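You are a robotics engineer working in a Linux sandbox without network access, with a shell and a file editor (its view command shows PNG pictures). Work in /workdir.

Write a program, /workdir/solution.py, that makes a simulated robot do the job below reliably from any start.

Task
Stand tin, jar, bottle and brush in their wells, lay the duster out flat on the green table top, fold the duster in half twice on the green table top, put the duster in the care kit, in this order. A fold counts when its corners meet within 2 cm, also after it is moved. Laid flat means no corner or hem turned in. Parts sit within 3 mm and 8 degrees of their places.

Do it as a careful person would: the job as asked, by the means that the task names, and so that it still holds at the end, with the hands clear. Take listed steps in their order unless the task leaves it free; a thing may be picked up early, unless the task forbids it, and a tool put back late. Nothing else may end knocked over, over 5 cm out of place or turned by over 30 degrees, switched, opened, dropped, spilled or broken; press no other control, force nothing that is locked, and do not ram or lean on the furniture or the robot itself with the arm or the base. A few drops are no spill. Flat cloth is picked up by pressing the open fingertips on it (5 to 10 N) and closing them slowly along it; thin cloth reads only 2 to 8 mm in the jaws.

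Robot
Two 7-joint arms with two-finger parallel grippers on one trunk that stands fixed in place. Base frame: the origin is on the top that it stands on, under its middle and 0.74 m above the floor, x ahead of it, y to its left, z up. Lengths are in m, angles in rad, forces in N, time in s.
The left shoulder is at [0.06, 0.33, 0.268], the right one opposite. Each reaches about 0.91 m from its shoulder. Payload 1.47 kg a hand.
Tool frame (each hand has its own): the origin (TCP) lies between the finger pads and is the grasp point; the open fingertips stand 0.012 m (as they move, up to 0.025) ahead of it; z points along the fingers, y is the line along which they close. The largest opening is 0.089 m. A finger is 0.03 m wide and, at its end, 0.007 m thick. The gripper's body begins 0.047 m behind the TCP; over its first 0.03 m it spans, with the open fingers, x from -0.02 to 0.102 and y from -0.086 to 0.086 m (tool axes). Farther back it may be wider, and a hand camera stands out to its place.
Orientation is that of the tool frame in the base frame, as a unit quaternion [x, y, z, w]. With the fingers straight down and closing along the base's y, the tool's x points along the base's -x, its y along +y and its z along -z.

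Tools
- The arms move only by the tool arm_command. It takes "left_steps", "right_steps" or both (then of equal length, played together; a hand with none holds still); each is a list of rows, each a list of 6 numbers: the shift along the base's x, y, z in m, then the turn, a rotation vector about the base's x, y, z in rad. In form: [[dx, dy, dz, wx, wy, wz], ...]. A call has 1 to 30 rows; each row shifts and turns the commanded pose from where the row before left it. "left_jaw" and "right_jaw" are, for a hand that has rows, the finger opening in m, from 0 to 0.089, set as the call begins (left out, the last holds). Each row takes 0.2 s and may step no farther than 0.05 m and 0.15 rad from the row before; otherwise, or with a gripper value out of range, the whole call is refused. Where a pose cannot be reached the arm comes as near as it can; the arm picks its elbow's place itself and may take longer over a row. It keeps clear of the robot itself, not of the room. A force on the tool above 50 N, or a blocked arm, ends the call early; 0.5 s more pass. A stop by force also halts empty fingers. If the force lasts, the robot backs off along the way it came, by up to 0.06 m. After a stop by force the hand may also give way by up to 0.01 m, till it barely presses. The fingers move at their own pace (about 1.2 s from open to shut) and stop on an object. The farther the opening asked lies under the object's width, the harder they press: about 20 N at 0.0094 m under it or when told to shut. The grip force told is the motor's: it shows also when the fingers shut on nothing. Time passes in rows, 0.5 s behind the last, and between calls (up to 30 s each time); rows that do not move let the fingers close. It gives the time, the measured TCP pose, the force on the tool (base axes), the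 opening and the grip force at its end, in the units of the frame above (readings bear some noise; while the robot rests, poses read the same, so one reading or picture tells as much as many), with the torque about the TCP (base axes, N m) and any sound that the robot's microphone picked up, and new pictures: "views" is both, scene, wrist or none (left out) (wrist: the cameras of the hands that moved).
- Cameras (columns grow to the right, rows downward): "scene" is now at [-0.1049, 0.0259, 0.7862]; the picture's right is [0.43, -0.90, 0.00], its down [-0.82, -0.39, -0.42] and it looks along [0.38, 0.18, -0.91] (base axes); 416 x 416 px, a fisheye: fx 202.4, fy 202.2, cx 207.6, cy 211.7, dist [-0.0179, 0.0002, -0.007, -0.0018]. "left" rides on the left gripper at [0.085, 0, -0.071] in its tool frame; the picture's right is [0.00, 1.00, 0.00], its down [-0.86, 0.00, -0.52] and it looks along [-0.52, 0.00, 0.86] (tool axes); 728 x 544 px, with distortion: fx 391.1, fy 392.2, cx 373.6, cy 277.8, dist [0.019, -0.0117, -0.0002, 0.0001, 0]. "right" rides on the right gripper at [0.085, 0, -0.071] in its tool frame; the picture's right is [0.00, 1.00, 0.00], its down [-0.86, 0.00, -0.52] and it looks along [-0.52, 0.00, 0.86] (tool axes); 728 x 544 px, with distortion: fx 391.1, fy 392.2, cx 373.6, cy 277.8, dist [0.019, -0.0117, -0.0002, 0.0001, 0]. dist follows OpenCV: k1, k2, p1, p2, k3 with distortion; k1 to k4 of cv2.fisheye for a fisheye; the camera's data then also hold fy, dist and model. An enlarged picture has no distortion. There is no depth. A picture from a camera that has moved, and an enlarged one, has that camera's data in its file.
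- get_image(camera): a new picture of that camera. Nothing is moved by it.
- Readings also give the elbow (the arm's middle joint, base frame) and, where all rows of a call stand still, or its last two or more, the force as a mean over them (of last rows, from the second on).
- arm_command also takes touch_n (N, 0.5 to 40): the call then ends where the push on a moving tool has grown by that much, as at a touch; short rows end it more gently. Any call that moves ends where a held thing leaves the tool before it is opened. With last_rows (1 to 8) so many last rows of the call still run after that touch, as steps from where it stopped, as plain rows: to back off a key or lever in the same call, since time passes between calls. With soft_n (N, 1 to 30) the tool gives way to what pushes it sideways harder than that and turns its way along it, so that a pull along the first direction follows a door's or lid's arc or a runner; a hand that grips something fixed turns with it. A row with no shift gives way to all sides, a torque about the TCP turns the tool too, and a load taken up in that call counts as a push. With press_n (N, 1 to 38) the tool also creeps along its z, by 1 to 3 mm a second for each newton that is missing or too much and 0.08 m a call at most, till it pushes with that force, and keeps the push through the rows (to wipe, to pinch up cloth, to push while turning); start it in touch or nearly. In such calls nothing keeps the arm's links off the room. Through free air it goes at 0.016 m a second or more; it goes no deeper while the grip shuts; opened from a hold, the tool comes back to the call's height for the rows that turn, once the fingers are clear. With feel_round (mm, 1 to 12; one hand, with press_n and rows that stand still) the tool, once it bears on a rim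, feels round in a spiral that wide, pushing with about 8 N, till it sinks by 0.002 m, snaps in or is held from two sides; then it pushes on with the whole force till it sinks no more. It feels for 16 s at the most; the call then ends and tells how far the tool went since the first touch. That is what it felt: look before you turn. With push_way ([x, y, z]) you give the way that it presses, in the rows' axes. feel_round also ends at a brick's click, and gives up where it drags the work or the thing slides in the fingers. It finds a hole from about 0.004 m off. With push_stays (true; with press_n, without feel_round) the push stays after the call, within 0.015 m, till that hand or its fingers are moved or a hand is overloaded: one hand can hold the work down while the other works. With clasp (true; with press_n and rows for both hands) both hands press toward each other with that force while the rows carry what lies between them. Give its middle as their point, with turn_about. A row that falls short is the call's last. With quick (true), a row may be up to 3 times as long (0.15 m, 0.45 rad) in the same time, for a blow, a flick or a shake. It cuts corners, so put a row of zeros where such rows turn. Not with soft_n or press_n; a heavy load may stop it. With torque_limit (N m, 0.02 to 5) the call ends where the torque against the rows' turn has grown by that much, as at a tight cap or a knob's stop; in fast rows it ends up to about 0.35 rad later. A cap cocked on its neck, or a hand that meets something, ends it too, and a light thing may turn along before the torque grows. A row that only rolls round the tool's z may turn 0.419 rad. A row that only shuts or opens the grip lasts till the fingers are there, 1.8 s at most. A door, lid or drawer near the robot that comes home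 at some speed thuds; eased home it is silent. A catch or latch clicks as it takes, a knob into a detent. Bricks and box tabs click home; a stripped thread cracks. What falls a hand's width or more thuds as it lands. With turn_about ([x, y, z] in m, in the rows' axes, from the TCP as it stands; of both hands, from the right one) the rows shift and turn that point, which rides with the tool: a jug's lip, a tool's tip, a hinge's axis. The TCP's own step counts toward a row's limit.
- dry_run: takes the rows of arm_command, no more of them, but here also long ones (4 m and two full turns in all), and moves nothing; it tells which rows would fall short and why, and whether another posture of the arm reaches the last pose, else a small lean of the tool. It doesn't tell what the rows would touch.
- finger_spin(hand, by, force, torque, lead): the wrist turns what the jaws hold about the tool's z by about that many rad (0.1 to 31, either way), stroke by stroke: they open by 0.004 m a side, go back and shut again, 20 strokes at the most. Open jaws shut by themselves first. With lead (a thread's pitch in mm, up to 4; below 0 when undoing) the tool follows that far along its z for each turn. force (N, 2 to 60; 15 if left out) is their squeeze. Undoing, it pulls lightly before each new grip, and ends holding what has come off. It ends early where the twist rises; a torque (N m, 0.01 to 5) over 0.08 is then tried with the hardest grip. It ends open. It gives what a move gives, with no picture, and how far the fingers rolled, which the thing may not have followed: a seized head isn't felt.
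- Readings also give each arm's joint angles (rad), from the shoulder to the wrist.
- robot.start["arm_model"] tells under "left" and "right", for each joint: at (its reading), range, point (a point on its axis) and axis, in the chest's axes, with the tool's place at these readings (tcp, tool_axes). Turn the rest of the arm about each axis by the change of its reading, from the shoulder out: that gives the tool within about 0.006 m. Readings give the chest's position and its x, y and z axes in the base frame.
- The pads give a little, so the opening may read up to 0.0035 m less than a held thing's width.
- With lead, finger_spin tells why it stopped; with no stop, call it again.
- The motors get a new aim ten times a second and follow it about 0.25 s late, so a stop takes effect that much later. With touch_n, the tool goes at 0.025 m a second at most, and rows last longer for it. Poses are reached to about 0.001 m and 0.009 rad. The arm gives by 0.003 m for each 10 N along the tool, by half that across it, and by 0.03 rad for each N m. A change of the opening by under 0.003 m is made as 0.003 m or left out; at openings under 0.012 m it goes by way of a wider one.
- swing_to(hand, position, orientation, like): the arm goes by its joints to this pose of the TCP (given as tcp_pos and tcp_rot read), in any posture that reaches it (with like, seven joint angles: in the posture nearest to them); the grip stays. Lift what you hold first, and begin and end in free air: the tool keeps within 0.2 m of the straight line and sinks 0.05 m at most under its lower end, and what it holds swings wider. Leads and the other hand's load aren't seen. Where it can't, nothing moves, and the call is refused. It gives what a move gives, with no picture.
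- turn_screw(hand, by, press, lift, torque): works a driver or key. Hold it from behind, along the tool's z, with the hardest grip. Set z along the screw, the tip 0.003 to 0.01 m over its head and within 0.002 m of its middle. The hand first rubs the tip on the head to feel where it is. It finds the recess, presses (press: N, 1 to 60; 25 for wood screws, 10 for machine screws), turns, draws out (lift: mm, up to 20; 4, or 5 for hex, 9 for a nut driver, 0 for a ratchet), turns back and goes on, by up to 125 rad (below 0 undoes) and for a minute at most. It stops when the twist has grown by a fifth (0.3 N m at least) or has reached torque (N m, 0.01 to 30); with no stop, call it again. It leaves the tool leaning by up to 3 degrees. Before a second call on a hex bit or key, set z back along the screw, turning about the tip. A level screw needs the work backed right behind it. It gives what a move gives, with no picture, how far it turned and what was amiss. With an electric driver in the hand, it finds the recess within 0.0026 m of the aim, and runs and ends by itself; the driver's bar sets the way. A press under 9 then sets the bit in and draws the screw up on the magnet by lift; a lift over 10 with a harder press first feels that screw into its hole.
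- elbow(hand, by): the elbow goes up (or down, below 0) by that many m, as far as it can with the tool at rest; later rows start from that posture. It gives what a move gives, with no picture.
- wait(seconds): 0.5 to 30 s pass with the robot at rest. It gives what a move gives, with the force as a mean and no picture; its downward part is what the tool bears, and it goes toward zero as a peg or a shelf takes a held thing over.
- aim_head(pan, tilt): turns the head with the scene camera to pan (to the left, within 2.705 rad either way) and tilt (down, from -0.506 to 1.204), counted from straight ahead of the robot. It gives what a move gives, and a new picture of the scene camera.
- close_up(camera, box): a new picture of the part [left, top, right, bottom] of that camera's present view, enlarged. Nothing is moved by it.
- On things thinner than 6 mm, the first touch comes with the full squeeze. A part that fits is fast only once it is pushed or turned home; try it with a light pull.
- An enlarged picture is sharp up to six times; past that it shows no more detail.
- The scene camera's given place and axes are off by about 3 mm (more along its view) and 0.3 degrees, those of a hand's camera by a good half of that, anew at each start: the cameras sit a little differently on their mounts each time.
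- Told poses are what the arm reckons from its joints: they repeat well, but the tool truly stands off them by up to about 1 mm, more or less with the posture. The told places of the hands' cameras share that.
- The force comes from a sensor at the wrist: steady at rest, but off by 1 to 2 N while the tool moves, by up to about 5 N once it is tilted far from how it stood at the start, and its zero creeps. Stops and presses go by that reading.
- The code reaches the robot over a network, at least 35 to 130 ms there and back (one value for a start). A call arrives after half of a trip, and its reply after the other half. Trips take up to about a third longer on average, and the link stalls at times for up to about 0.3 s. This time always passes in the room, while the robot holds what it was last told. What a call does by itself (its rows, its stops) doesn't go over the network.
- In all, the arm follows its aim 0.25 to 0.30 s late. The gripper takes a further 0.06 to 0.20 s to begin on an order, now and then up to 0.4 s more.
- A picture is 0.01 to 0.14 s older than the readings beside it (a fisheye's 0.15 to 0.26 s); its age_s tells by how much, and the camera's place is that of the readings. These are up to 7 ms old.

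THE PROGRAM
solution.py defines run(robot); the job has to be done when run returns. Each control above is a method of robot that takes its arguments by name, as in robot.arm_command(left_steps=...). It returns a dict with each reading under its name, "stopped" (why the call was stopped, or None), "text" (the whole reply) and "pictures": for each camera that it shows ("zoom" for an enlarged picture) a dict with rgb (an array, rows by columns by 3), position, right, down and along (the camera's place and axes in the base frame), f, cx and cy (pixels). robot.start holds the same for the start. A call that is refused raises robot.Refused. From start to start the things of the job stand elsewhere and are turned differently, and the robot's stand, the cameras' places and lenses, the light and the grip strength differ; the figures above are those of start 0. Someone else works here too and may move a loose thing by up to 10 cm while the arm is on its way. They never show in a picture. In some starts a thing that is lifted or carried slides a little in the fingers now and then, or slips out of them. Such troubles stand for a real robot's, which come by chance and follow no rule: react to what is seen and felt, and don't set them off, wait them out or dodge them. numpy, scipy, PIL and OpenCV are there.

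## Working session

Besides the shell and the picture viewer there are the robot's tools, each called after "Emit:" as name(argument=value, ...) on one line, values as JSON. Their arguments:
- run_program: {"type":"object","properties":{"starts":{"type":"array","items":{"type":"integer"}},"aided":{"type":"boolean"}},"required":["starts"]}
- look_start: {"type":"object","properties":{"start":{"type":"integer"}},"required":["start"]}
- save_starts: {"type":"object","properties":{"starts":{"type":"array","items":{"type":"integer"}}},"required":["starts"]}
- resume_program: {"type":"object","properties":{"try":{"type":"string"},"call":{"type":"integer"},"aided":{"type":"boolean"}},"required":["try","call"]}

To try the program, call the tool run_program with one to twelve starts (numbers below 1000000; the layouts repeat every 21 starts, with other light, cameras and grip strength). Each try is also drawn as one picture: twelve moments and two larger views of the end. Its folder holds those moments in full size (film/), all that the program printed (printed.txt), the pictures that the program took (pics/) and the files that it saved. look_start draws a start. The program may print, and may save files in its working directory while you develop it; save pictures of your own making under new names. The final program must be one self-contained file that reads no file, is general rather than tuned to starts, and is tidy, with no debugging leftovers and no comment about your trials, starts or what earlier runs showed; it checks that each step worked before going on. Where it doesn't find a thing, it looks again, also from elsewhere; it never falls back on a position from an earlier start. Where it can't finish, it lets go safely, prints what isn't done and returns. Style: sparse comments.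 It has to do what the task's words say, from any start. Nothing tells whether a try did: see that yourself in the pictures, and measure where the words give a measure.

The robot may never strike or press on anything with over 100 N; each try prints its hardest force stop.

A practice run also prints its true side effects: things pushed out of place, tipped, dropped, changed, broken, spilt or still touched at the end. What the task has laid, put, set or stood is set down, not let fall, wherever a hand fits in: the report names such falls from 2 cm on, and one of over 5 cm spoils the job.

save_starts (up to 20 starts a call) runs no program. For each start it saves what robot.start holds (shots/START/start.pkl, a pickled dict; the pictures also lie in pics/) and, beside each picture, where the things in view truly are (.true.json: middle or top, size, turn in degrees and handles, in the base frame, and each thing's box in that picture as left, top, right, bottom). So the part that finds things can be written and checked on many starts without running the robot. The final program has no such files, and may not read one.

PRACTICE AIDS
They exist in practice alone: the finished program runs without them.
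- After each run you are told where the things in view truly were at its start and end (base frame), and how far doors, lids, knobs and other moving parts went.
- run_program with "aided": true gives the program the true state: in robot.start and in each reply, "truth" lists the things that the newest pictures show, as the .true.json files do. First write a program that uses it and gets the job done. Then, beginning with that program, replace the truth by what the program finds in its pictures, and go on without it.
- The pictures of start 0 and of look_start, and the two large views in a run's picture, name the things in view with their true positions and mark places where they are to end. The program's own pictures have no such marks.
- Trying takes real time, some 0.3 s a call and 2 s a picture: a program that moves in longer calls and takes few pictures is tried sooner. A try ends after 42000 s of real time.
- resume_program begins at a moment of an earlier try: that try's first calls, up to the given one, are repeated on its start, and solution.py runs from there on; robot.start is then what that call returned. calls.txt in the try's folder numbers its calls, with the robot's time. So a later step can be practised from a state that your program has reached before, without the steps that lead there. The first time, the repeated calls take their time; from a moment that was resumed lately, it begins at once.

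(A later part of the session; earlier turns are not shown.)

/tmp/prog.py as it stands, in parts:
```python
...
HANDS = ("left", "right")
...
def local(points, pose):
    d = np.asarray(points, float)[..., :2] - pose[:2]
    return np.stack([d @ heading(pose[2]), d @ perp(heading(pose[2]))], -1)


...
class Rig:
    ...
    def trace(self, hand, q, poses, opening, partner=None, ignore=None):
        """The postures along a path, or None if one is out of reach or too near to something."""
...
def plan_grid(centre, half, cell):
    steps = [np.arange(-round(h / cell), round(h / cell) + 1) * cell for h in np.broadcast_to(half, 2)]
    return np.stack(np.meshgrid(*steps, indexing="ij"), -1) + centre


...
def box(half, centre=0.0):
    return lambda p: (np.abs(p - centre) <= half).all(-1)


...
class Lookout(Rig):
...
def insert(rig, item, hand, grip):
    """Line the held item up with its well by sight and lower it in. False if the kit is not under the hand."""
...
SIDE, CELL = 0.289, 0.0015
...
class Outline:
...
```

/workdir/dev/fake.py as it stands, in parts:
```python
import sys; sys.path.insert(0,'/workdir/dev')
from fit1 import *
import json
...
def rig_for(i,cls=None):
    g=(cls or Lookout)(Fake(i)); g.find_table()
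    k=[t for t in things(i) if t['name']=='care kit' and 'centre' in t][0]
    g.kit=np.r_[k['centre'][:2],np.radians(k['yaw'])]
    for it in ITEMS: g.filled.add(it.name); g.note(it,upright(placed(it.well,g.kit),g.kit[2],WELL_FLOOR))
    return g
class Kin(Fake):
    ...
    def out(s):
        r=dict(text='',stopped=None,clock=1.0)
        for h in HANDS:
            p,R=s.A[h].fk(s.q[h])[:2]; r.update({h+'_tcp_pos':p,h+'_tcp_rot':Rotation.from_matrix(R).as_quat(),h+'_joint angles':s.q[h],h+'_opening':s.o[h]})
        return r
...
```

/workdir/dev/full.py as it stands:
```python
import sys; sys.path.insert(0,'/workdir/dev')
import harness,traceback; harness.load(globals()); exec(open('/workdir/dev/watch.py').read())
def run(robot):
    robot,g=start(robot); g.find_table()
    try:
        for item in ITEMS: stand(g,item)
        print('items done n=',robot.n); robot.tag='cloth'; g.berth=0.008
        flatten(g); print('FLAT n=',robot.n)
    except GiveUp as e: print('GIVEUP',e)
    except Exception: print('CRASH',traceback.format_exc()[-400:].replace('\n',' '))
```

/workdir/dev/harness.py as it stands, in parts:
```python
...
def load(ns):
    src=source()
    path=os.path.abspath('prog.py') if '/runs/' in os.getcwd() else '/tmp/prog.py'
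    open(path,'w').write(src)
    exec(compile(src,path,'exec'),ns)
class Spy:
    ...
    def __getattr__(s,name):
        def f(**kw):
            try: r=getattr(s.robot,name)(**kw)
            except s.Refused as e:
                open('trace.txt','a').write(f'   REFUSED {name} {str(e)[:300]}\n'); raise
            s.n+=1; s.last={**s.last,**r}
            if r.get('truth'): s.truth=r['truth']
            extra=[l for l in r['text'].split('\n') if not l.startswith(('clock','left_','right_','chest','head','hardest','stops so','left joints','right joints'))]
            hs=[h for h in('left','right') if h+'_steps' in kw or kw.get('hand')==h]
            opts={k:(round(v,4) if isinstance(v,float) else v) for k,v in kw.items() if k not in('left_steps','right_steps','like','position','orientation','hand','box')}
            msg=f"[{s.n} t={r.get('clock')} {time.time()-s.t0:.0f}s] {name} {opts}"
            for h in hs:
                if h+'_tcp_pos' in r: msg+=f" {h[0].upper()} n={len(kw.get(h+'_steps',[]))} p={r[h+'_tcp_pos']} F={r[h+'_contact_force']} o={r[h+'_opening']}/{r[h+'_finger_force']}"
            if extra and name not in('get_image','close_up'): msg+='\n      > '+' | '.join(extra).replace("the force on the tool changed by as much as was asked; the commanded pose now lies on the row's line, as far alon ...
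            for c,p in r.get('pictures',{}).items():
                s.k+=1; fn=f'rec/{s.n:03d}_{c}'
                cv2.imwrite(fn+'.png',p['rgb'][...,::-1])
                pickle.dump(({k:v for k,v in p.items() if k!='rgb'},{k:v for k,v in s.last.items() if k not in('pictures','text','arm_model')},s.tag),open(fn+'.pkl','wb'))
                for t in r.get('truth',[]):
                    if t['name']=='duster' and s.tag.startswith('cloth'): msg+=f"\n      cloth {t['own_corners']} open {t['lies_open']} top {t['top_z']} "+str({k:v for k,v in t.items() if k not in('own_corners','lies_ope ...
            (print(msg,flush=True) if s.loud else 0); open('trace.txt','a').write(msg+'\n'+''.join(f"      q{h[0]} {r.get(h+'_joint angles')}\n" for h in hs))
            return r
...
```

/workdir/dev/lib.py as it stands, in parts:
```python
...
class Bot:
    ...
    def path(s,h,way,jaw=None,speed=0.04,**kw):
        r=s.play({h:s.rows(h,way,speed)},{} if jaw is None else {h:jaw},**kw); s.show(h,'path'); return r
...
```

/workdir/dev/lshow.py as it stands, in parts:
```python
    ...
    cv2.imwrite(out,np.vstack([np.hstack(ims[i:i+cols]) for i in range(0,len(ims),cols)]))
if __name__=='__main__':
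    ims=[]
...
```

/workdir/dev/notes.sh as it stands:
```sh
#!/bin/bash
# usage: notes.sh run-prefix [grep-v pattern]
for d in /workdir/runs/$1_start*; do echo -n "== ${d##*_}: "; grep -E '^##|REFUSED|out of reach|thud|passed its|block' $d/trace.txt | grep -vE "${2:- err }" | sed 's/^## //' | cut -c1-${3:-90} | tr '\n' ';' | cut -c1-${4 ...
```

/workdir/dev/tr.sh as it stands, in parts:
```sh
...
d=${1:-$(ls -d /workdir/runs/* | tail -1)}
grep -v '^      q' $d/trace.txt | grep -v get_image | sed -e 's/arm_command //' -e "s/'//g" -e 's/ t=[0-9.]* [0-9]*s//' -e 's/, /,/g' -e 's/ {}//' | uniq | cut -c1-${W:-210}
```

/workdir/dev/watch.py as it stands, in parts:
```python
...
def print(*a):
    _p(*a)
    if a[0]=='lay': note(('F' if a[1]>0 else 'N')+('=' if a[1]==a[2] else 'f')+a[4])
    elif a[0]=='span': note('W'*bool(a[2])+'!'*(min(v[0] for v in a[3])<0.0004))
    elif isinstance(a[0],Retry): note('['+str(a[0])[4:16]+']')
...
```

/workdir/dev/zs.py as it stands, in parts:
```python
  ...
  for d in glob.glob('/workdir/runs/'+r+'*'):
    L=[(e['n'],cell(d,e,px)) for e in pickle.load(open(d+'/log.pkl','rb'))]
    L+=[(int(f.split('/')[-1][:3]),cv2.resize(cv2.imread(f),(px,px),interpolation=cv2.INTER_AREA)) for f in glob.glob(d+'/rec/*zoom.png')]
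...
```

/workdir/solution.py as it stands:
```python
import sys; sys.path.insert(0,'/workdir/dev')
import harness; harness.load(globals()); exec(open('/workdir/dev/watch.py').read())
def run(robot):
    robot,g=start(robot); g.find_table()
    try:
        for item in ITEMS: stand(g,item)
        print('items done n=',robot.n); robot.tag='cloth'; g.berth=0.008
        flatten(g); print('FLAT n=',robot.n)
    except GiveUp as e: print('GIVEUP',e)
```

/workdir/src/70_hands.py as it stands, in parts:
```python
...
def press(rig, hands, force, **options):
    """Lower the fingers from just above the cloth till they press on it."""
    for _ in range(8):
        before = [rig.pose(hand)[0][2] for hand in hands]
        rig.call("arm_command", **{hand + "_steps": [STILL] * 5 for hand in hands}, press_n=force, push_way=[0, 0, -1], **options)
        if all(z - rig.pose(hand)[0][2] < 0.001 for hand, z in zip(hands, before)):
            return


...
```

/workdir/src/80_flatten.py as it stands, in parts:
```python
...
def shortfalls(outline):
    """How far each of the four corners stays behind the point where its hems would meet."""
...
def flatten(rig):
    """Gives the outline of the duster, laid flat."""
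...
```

View /workdir/runs/060_start1/film.png

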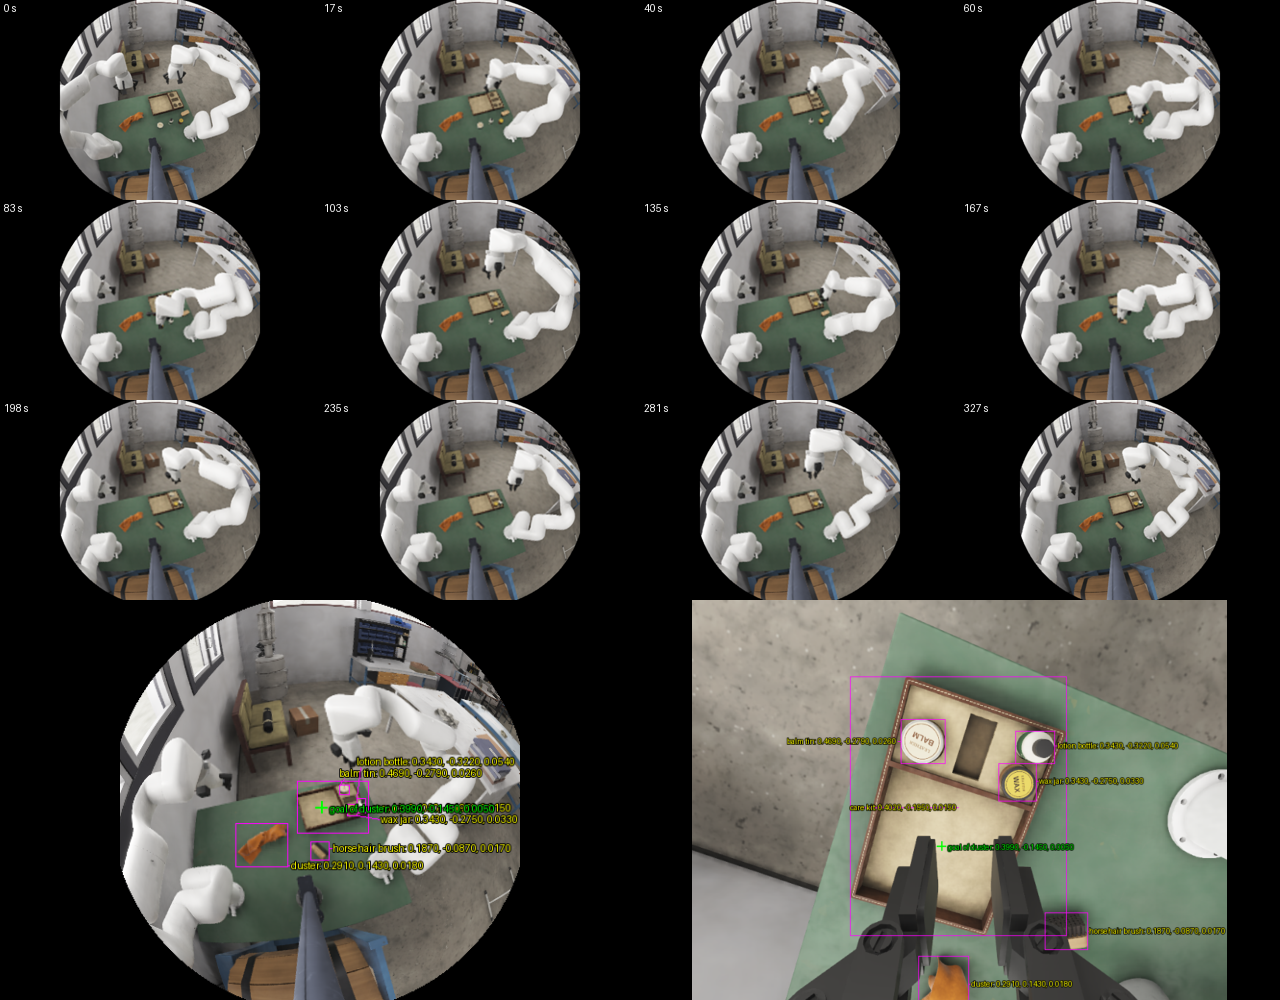

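```bash
cd /workdir; cat > dev/smoke.py <<'EOF'
import sys; sys.path.insert(0,'/workdir/dev')
import harness,pickle,glob,time,numpy as np
src=open('/workdir/dev/fake.py').read().replace('from fit1 import *','')
harness.load(globals()); exec(src)
def outline_of(e):
    if 'mask' in e:
        o,shape=e['grid']; G=np.stack(np.meshgrid(*[np.arange(n)*CELL for n in shape],indexing='ij'),-1)+o
        return Outline(G,np.unpackbits(e['mask'])[:shape[0]*shape[1]].reshape(shape).astype(bool))
    G=plan_grid(e['rim'].mean(0),0.3,CELL); m=np.zeros(G.shape[:2],np.uint8)
    cv2.fillPoly(m,[((e['rim']-G[0,0])/CELL).round().astype(np.int32)[:,::-1]],1); return Outline(G,m>0)
def square(c,yaw,half=SIDE/2+0.002):
    G=plan_grid(c,0.25,CELL); return Outline(G,box(half)(local(G,np.r_[c,yaw])))
class Kin2(Kin):
    def out(s):
        r=super().out()
        for h in HANDS: r.update({h+'_opening':max(s.o[h],0.0015),h+'_finger_force':20,h+'_contact_force':[0,0,0]})
        return r
def kin2(i):
    g0=rig_for(i); g=Lookout(Kin2(i)); g.table,g.kit,g.things=g0.table,g0.kit,g0.things; g.berth=0.008; g.look=lambda cam:None; return g
def logs(pat): return [(int(d.split('start')[-1])%21,e) for d in sorted(glob.glob('/workdir/runs/'+pat)) for e in pickle.load(open(d+'/log.pkl','rb'))]
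if __name__=='__main__':
    L=iter([e for i,e in logs('049_start4')][:8]+[logs('058_start4')[1][1]])
    def overlook(rig,*a):
        o=outline_of(next(L)); print('look',round(o.area/SIDE**2,2),(shortfalls(o)*1000).round()); return o
    t=time.time()
    try: flatten(kin2(4))
    except StopIteration: print('end')
    print(time.time()-t)
EOF
python dev/smoke.py 2>&1 | grep -v span | tail -22; cp dev/full.py solution.py
```

```text
look 0.26 [1000. 1000. 1000. 1000.]
look 0.2 [ 68.  49. 171. 100.]
look 0.38 [ -9.  78. -22. -38.]
lay 1 -1.0 -1.3 BB
look 0.47 [22. 52. -0. -4.]
lay -1 -1.0 0.03 DB
look 0.87 [ 4. 14. -7. -2.]
lay -1 1.0 -0.06 BB
look 0.88 [ 2. 12. -5. -0.]
lay -1 -1.0 -1.26 BB
look 0.88 [-7. -2. -5. 32.]
lay -1 -1.0 -1.47 DB
look 0.95 [-0.  5. -9. 20.]
lay -1 -1.0 -0.04 DB
look 1.03 [ 0. 12.  1.  2.]
lay -1 1.0 1.52 BB
end
26.92098903656006
```

Emit:
run_program(starts=[0,2,3,5,8,19], aided=true)

```text
start 0: the program ran to its end; ended at 1032 s after 493 calls; force stops 0; side effects: none; picture: runs/061_start0/film.png
truly, at the start (base frame, m): care kit middle [0.475, -0.272, 0.015], turned 90.0 degrees; horsehair brush middle [0.245, -0.115, 0.018], turned 24.0 degrees; balm tin middle [0.222, 0.001, 0.014], turned -157.0 degrees; wax jar middle [0.261, -0.302, 0.021], turned -78.0 degrees; lotion bottle middle [0.315, -0.152, 0.042], turned -2.0 degrees; duster middle [0.33, 0.166, 0.022], its own corners [[0.363, 0.05, 0.003], [0.333, 0.152, 0.001], [0.224, 0.227, 0.001], [0.368, 0.131, 0.039]], 19% lying open; green table top top [0.25, 0.012, 0.0], turned 0.0 degrees; care kit top [0.475, -0.221, 0.005], turned 90.0 degrees
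truly, at the end (base frame, m): care kit middle [0.475, -0.272, 0.015], turned 90.0 degrees; duster middle [0.343, 0.155, 0.003], its own corners [[0.236, -0.02, 0.016], [0.491, 0.072, 0.015], [0.434, 0.274, 0.001], [0.271, 0.227, 0.002]], 75% lying open; green table top top [0.25, 0.012, 0.0], turned 0.0 degrees; care kit top [0.475, -0.221, 0.005], turned 90.0 degrees

start 2: the program ran to its end; ended at 638 s after 352 calls; force stops 0; side effects: none; picture: runs/061_start2/film.png
truly, at the start (base frame, m): care kit middle [0.446, -0.211, 0.015], turned 89.0 degrees; horsehair brush middle [0.196, -0.072, 0.018], turned -155.0 degrees; balm tin middle [0.058, -0.196, 0.014], turned 173.0 degrees; wax jar middle [0.232, -0.367, 0.021], turned 79.0 degrees; lotion bottle middle [0.296, -0.381, 0.042], turned 95.0 degrees; duster middle [0.375, 0.19, 0.02], its own corners [[0.407, 0.06, 0.001], [0.388, 0.19, 0.001], [0.276, 0.295, 0.001], [0.43, 0.174, 0.021]], 20% lying open; green table top top [0.25, 0.012, 0.0], turned 0.0 degrees; care kit top [0.447, -0.161, 0.005], turned 89.0 degrees
truly, at the end (base frame, m): care kit middle [0.446, -0.211, 0.015], turned 89.0 degrees; horsehair brush middle [0.442, -0.31, 0.03], turned 179.0 degrees; balm tin middle [0.506, -0.299, 0.026], turned 80.0 degrees; wax jar middle [0.38, -0.286, 0.033], turned 56.0 degrees; lotion bottle middle [0.377, -0.331, 0.054], turned -164.0 degrees; duster middle [0.393, 0.132, 0.002], its own corners [[0.236, 0.253, 0.02], [0.512, 0.292, 0.001], [0.557, 0.01, 0.001], [0.271, -0.033, 0.008]], 94% lying open; green table top top [0.25, 0.012, 0.0], turned 0.0 degrees; care kit top [0.447, -0.16, 0.005], turned 89.0 degrees

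start 3: the program ran to its end; ended at 402 s after 205 calls; force stops 0; side effects: none; picture: runs/061_start3/film.png
truly, at the start (base frame, m): care kit middle [0.478, -0.285, 0.015], turned 89.0 degrees; horsehair brush middle [0.211, -0.127, 0.018], turned -79.0 degrees; balm tin middle [0.377, -0.03, 0.014], turned -121.0 degrees; lotion bottle middle [0.291, -0.199, 0.042], turned 61.0 degrees; duster middle [0.306, 0.143, 0.02], its own corners [[0.325, 0.021, 0.005], [0.303, 0.137, 0.001], [0.211, 0.233, 0.001], [0.363, 0.126, 0.019]], 19% lying open; green table top top [0.25, 0.012, 0.0], turned 0.0 degrees; care kit top [0.479, -0.235, 0.005], turned 89.0 degrees
truly, at the end (base frame, m): care kit middle [0.478, -0.285, 0.015], turned 89.0 degrees; horsehair brush middle [0.476, -0.383, 0.03], turned -1.0 degrees; balm tin middle [0.54, -0.372, 0.026], turned -165.0 degrees; wax jar middle [0.414, -0.361, 0.033], turned 134.0 degrees; lotion bottle middle [0.411, -0.407, 0.054], turned -60.0 degrees; duster middle [0.365, 0.124, 0.002], its own corners [[0.515, -0.016, 0.012], [0.229, -0.028, 0.001], [0.224, 0.261, 0.002], [0.498, 0.274, 0.001]], 97% lying open; green table top top [0.25, 0.012, 0.0], turned 0.0 degrees; care kit top [0.479, -0.235, 0.005], turned 89.0 degrees

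start 5: the program ran to its end; ended at 302 s after 172 calls; force stops 0; side effects: none; picture: runs/061_start5/film.png
truly, at the start (base frame, m): care kit middle [0.451, -0.152, 0.015], turned 96.0 degrees; horsehair brush middle [0.203, -0.195, 0.018], turned -158.0 degrees; balm tin middle [0.214, 0.024, 0.014], turned 112.0 degrees; wax jar middle [0.287, -0.357, 0.021], turned 123.0 degrees; lotion bottle middle [0.178, -0.054, 0.042], turned 41.0 degrees; duster middle [0.343, 0.28, 0.02], its own corners [[0.384, 0.165, 0.001], [0.379, 0.273, 0.003], [0.252, 0.386, 0.001], [0.374, 0.253, 0.051]], 19% lying open; green table top top [0.25, 0.062, 0.0], turned 0.0 degrees; care kit top [0.446, -0.101, 0.005], turned 96.0 degrees
truly, at the end (base frame, m): care kit middle [0.451, -0.151, 0.015], turned 96.0 degrees; horsehair brush middle [0.46, -0.249, 0.03], turned -174.0 degrees; balm tin middle [0.522, -0.231, 0.026], turned 52.0 degrees; wax jar middle [0.395, -0.234, 0.033], turned 135.0 degrees; lotion bottle middle [0.398, -0.28, 0.054], turned 70.0 degrees; duster middle [0.364, 0.19, 0.001], its own corners [[0.233, 0.341, 0.004], [0.204, 0.058, 0.001], [0.498, 0.034, 0.009], [0.518, 0.319, 0.001]], 98% lying open; green table top top [0.25, 0.062, 0.0], turned 0.0 degrees; care kit top [0.446, -0.101, 0.005], turned 96.0 degrees

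start 8: the program ran to its end; ended at 196 s after 122 calls; force stops 0; side effects: none; picture: runs/061_start8/film.png
truly, at the start (base frame, m): care kit middle [0.401, -0.145, 0.015], turned 92.0 degrees; horsehair brush middle [0.06, -0.122, 0.018], turned -6.0 degrees; balm tin middle [0.199, -0.009, 0.014], turned -31.0 degrees; wax jar middle [0.256, -0.354, 0.021], turned 6.0 degrees; lotion bottle middle [0.183, -0.138, 0.042], turned 7.0 degrees; duster middle [0.3, 0.184, 0.02], its own corners [[0.373, 0.084, 0.003], [0.319, 0.184, 0.001], [0.181, 0.221, 0.001], [0.344, 0.189, 0.048]], 20% lying open; green table top top [0.2, 0.062, 0.0], turned 0.0 degrees; care kit top [0.4, -0.095, 0.005], turned 92.0 degrees
truly, at the end (base frame, m): care kit middle [0.401, -0.145, 0.015], turned 92.0 degrees; horsehair brush middle [0.06, -0.122, 0.018], turned -6.0 degrees; balm tin middle [0.248, -0.083, 0.025], turned -104.0 degrees; wax jar middle [0.256, -0.354, 0.021], turned 6.0 degrees; lotion bottle middle [0.183, -0.138, 0.042], turned 7.0 degrees; duster middle [0.3, 0.184, 0.02], its own corners [[0.373, 0.084, 0.003], [0.319, 0.184, 0.001], [0.181, 0.221, 0.001], [0.344, 0.189, 0.048]], 20% lying open; green table top top [0.2, 0.062, 0.0], turned 0.0 degrees; care kit top [0.4, -0.095, 0.005], turned 92.0 degrees

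start 19: the program ran to its end; ended at 683 s after 333 calls; force stops 0; side effects: none; picture: runs/061_start19/film.png
truly, at the start (base frame, m): care kit middle [0.36, -0.107, 0.015], turned 89.0 degrees; horsehair brush middle [0.258, -0.338, 0.018], turned -15.0 degrees; balm tin middle [0.168, -0.026, 0.014], turned -109.0 degrees; wax jar middle [0.357, -0.313, 0.021], turned 19.0 degrees; lotion bottle middle [0.049, -0.231, 0.042], turned 32.0 degrees; duster middle [0.296, 0.181, 0.02], its own corners [[0.314, 0.057, 0.003], [0.33, 0.171, 0.001], [0.196, 0.26, 0.001], [0.356, 0.162, 0.026]], 21% lying open; green table top top [0.2, 0.062, 0.0], turned 0.0 degrees; care kit top [0.361, -0.056, 0.005], turned 89.0 degrees
truly, at the end (base frame, m): care kit middle [0.361, -0.107, 0.015], turned 89.0 degrees; horsehair brush middle [0.359, -0.205, 0.03], turned 179.0 degrees; balm tin middle [0.422, -0.194, 0.026], turned 145.0 degrees; wax jar middle [0.296, -0.182, 0.033], turned 32.0 degrees; lotion bottle middle [0.293, -0.228, 0.054], turned 8.0 degrees; duster middle [0.345, 0.207, 0.001], its own corners [[0.202, 0.355, 0.001], [0.212, 0.076, 0.015], [0.49, 0.055, 0.001], [0.487, 0.346, 0.003]], 98% lying open; green table top top [0.2, 0.062, 0.0], turned 0.0 degrees; care kit top [0.361, -0.056, 0.005], turned 89.0 degrees
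```

```bash
cd /workdir; dev/notes.sh 061 " err |depth|mount|look n|took|pinched|lay |span" 200 500; python dev/lshow.py 10 190 061
```

```text
== start0: items done n= 99;      > the left forearm leant on something, up to 74 N | stopped in row 3 (left hand): the arm was blocked (forearm on something outside); the commanded pose is now the measured one;GIVEUP the duster is not laid flat;

== start19: items done n= 117;the arms cannot make that move;the arms cannot make that move;FLAT n= 333;

== start2: items done n= 110;FLAT n= 352;

== start3: items done n= 92;the arms cannot make that move;FLAT n= 205;

== start5: items done n= 93;FLAT n= 172;

== start8: the tin is not between the fingers;the tin slipped from the fingers;the tin or the kit is not in sight;the tin or the kit is not in sight;the tin or the kit is not in sight;the tin or the kit is not in sight;the tin or the kit is not in sight;the tin or the kit is not in sight;GIVEUP the tin is not in its well;
```

View /workdir/viz/m.png

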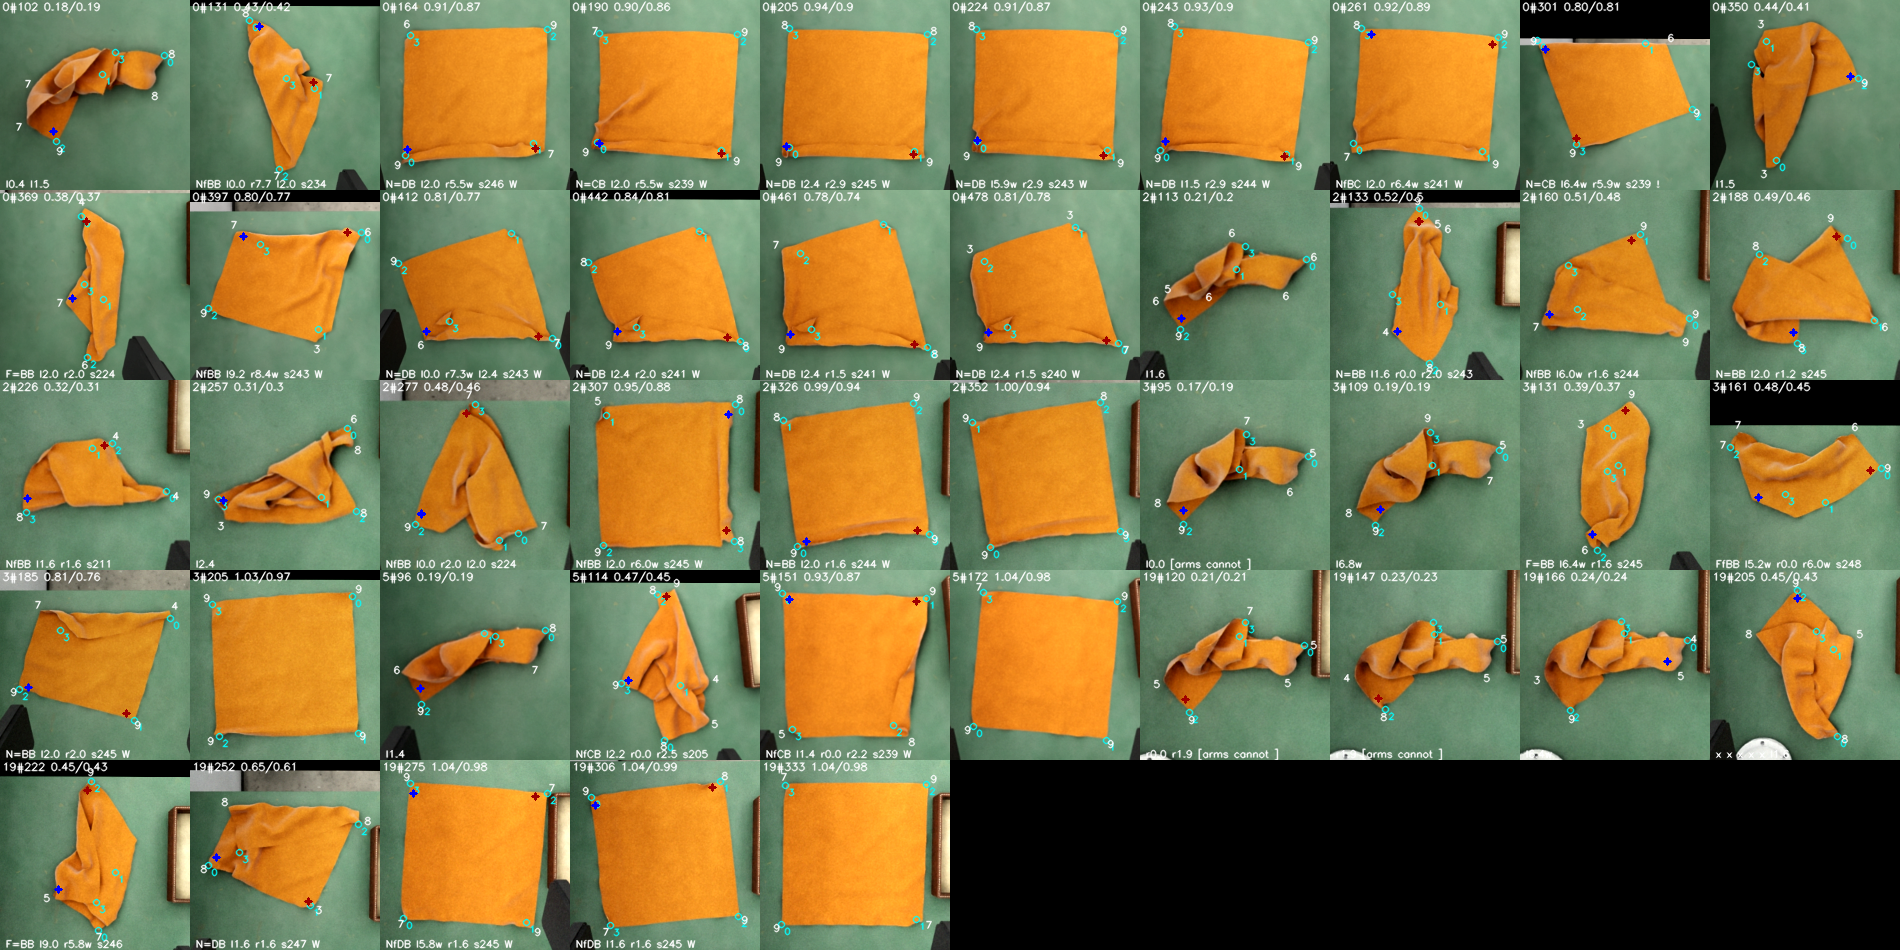

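```bash
cd /workdir; f=runs/061_start0/trace.txt; n=$(grep -n "leant" $f | cut -d: -f1); sed -n "$((n-16)),$((n+3))p" $f | grep -v "cloth \[" | sed -E "s/'//g; s/ t=[0-9.]* [0-9]*s//; s/F=\[[^]]*\]//g; s/arm_command //" | cut -c1-170; for s in 3 19; do f=runs/061_start$s/trace.txt; n=$(grep -n "arms cannot" $f | head -1 | cut -d: -f1); echo; sed -n "$((n-6)),$((n))p" $f | sed -E "s/'//g; s/ t=[0-9.]* [0-9]*s//; s/F=\[[^]]*\]//g; s/arm_command //" | cut -c1-170; done
```

```text
## pinched n= 104 [0.0]
[105] {} L n=1 p=[0.2326, 0.221, 0.0423]  o=0.0/22.6
      > stopped in row 1 (left hand): the held thing left the tool; the commanded pose is now the measured one
      ql [-0.288, -0.487, 1.344, 2.861, 0.159, 0.857, -0.859]
[106] {left_jaw: 0.0545} L n=1 p=[0.2326, 0.2212, 0.0422]  o=0.0549/0.0
      ql [-0.291, -0.487, 1.347, 2.861, 0.159, 0.857, -0.857]
## the arms cannot make that move

      qr [0.977, 0.752, 0.412, 1.653, -0.483, 0.75, 0.822]
[141] {right_jaw: 0.005, press_n: 7.5, push_way: [0, 0, -1]} R n=5 p=[0.2181, 0.2688, 0.027]  o=0.0048/0.1
      qr [0.981, 0.75, 0.412, 1.656, -0.482, 0.747, 0.827]
[142] {right_jaw: 0.0, press_n: 7.5, push_way: [0, 0, -1]} R n=4 p=[0.2184, 0.2687, 0.0269]  o=0.0019/26.0
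      qr [0.979, 0.749, 0.412, 1.658, -0.482, 0.742, 0.827]
## pinched n= 142 [0.0019]
## the arms cannot make that movebash: 734
737
740
743
746
749
752
755: arithmetic syntax error in expression (error token is "737
740
743
746
749
752
755")
```

```bash
cd /workdir; cat > dev/ctx.sh <<'EOF'
#!/bin/bash
# ctx.sh run pattern before after [nth]
f=/workdir/runs/$1/trace.txt; n=$(grep -nE "$2" $f | sed -n "${5:-1}p" | cut -d: -f1)
sed -n "$((n-$3)),$((n+$4))p" $f | grep -v "cloth \[" | grep -vE "${SKIP:-zzz}" | sed -E "s/'//g; s/ t=[0-9.]* [0-9]*s//; s/arm_command //; s/, /,/g; s/,push_way: \[0,0,-1\]//; s/([0-9]\.[0-9]{3})[0-9]+/\1/g; s/the commanded pose is now the measured one//; s/^ +/ /" | cut -c1-${W:-190}
EOF
chmod +x dev/ctx.sh; dev/ctx.sh 061_start0 leant 12 27
```

```text
[299] {} R n=20 p=[0.331,-0.385,0.330] F=[-1.0,0.6,-0.8] o=0.024/0.0
 qr [0.915,-1.37,-0.539,2.541,-0.752,1.59,0.569]
[300] {left_jaw: 0.089} L n=13 p=[0.317,0.127,0.360] F=[-0.6,0.7,0.0] o=0.088/0.1
 ql [-0.159,-1.044,0.613,2.398,0.417,1.274,0.253]
[301 t=None 1070s] get_image {camera: left}
## look n=301 area 0.804 sides [261 292 174 305] 0.81 
[302] {left_jaw: 0.025} L n=7 p=[0.495,0.271,0.227] F=[-0.3,0.6,0.2] o=0.025/0.1
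 ql [-0.616,-0.243,0.724,2.265,0.15,0.948,0.225]
[303] elbow {by: -0.012} L n=0 p=[0.495,0.271,0.227] F=[-0.8,0.6,0.0] o=0.025/0.0
 ql [-0.911,-0.344,0.984,2.262,0.304,0.97,0.108]
[304] {} L n=3 p=[0.548,0.316,0.190] F=[-0.8,0.8,0.1] o=0.025/0.0
 > the left forearm leant on something,up to 74 N | stopped in row 3 (left hand): the arm was blocked (forearm on something outside); 
 ql [-1.056,0.168,1.138,2.072,-0.225,0.974,0.466]
[305] elbow {by: 0.003} L n=0 p=[0.548,0.318,0.190] F=[-0.6,0.6,-0.1] o=0.025/0.1
 > the left forearm leant on something,up to 23 N
 ql [-1.056,0.168,1.136,2.072,-0.225,0.974,0.466]
[306] elbow {by: 0.003} L n=0 p=[0.548,0.318,0.190] F=[-0.9,0.5,0.1] o=0.025/0.0
 > the left forearm leant on something,up to 16 N
 ql [-1.056,0.168,1.136,2.072,-0.225,0.974,0.466]
[307] elbow {by: 0.003} L n=0 p=[0.548,0.318,0.190] F=[-0.7,0.6,0.0] o=0.025/0.0
 > the left forearm leant on something,up to 16 N
 ql [-1.056,0.168,1.136,2.072,-0.225,0.974,0.466]
[308] elbow {by: 0.003} L n=0 p=[0.548,0.318,0.190] F=[-0.6,0.6,0.2] o=0.025/0.0
 > the left forearm leant on something,up to 16 N
 ql [-1.056,0.168,1.136,2.072,-0.225,0.974,0.466]
[309] elbow {by: 0.003} L n=0 p=[0.548,0.318,0.190] F=[-0.5,0.4,0.3] o=0.025/0.1
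 > the left forearm leant on something,up to 16 N
 ql [-1.056,0.168,1.136,2.072,-0.225,0.974,0.466]
[310] elbow {by: 0.003} L n=0 p=[0.548,0.318,0.190] F=[-0.8,0.5,0.1] o=0.025/0.0
 > the left forearm leant on something,up to 16 N
 ql [-1.056,0.168,1.136,2.072,-0.225,0.974,0.466]
[311] {} L n=2 p=[0.483,0.328,0.219] F=[-0.9,0.8,-0.2] o=0.025/0.1
 > the left forearm leant on something,up to 17 N
 ql [-1.091,-0.311,1.019,2.232,0.293,1.073,-0.079]
[312] elbow {by: -0.016} L n=0 p=[0.484,0.327,0.219] F=[-0.5,0.6,-0.1] o=0.025/0.1
 ql [-1.293,-0.445,1.173,2.217,0.449,1.129,-0.204]
[313] {} L n=2 p=[0.419,0.332,0.250] F=[-0.8,0.6,-0.1] o=0.025/0.1
 ql [-1.058,-0.648,0.859,2.334,0.497,1.299,-0.452]
[314] {left_jaw: 0.025} L n=3 p=[0.510,0.334,0.202] F=[-0.9,0.6,-0.1] o=0.025/0.1
```

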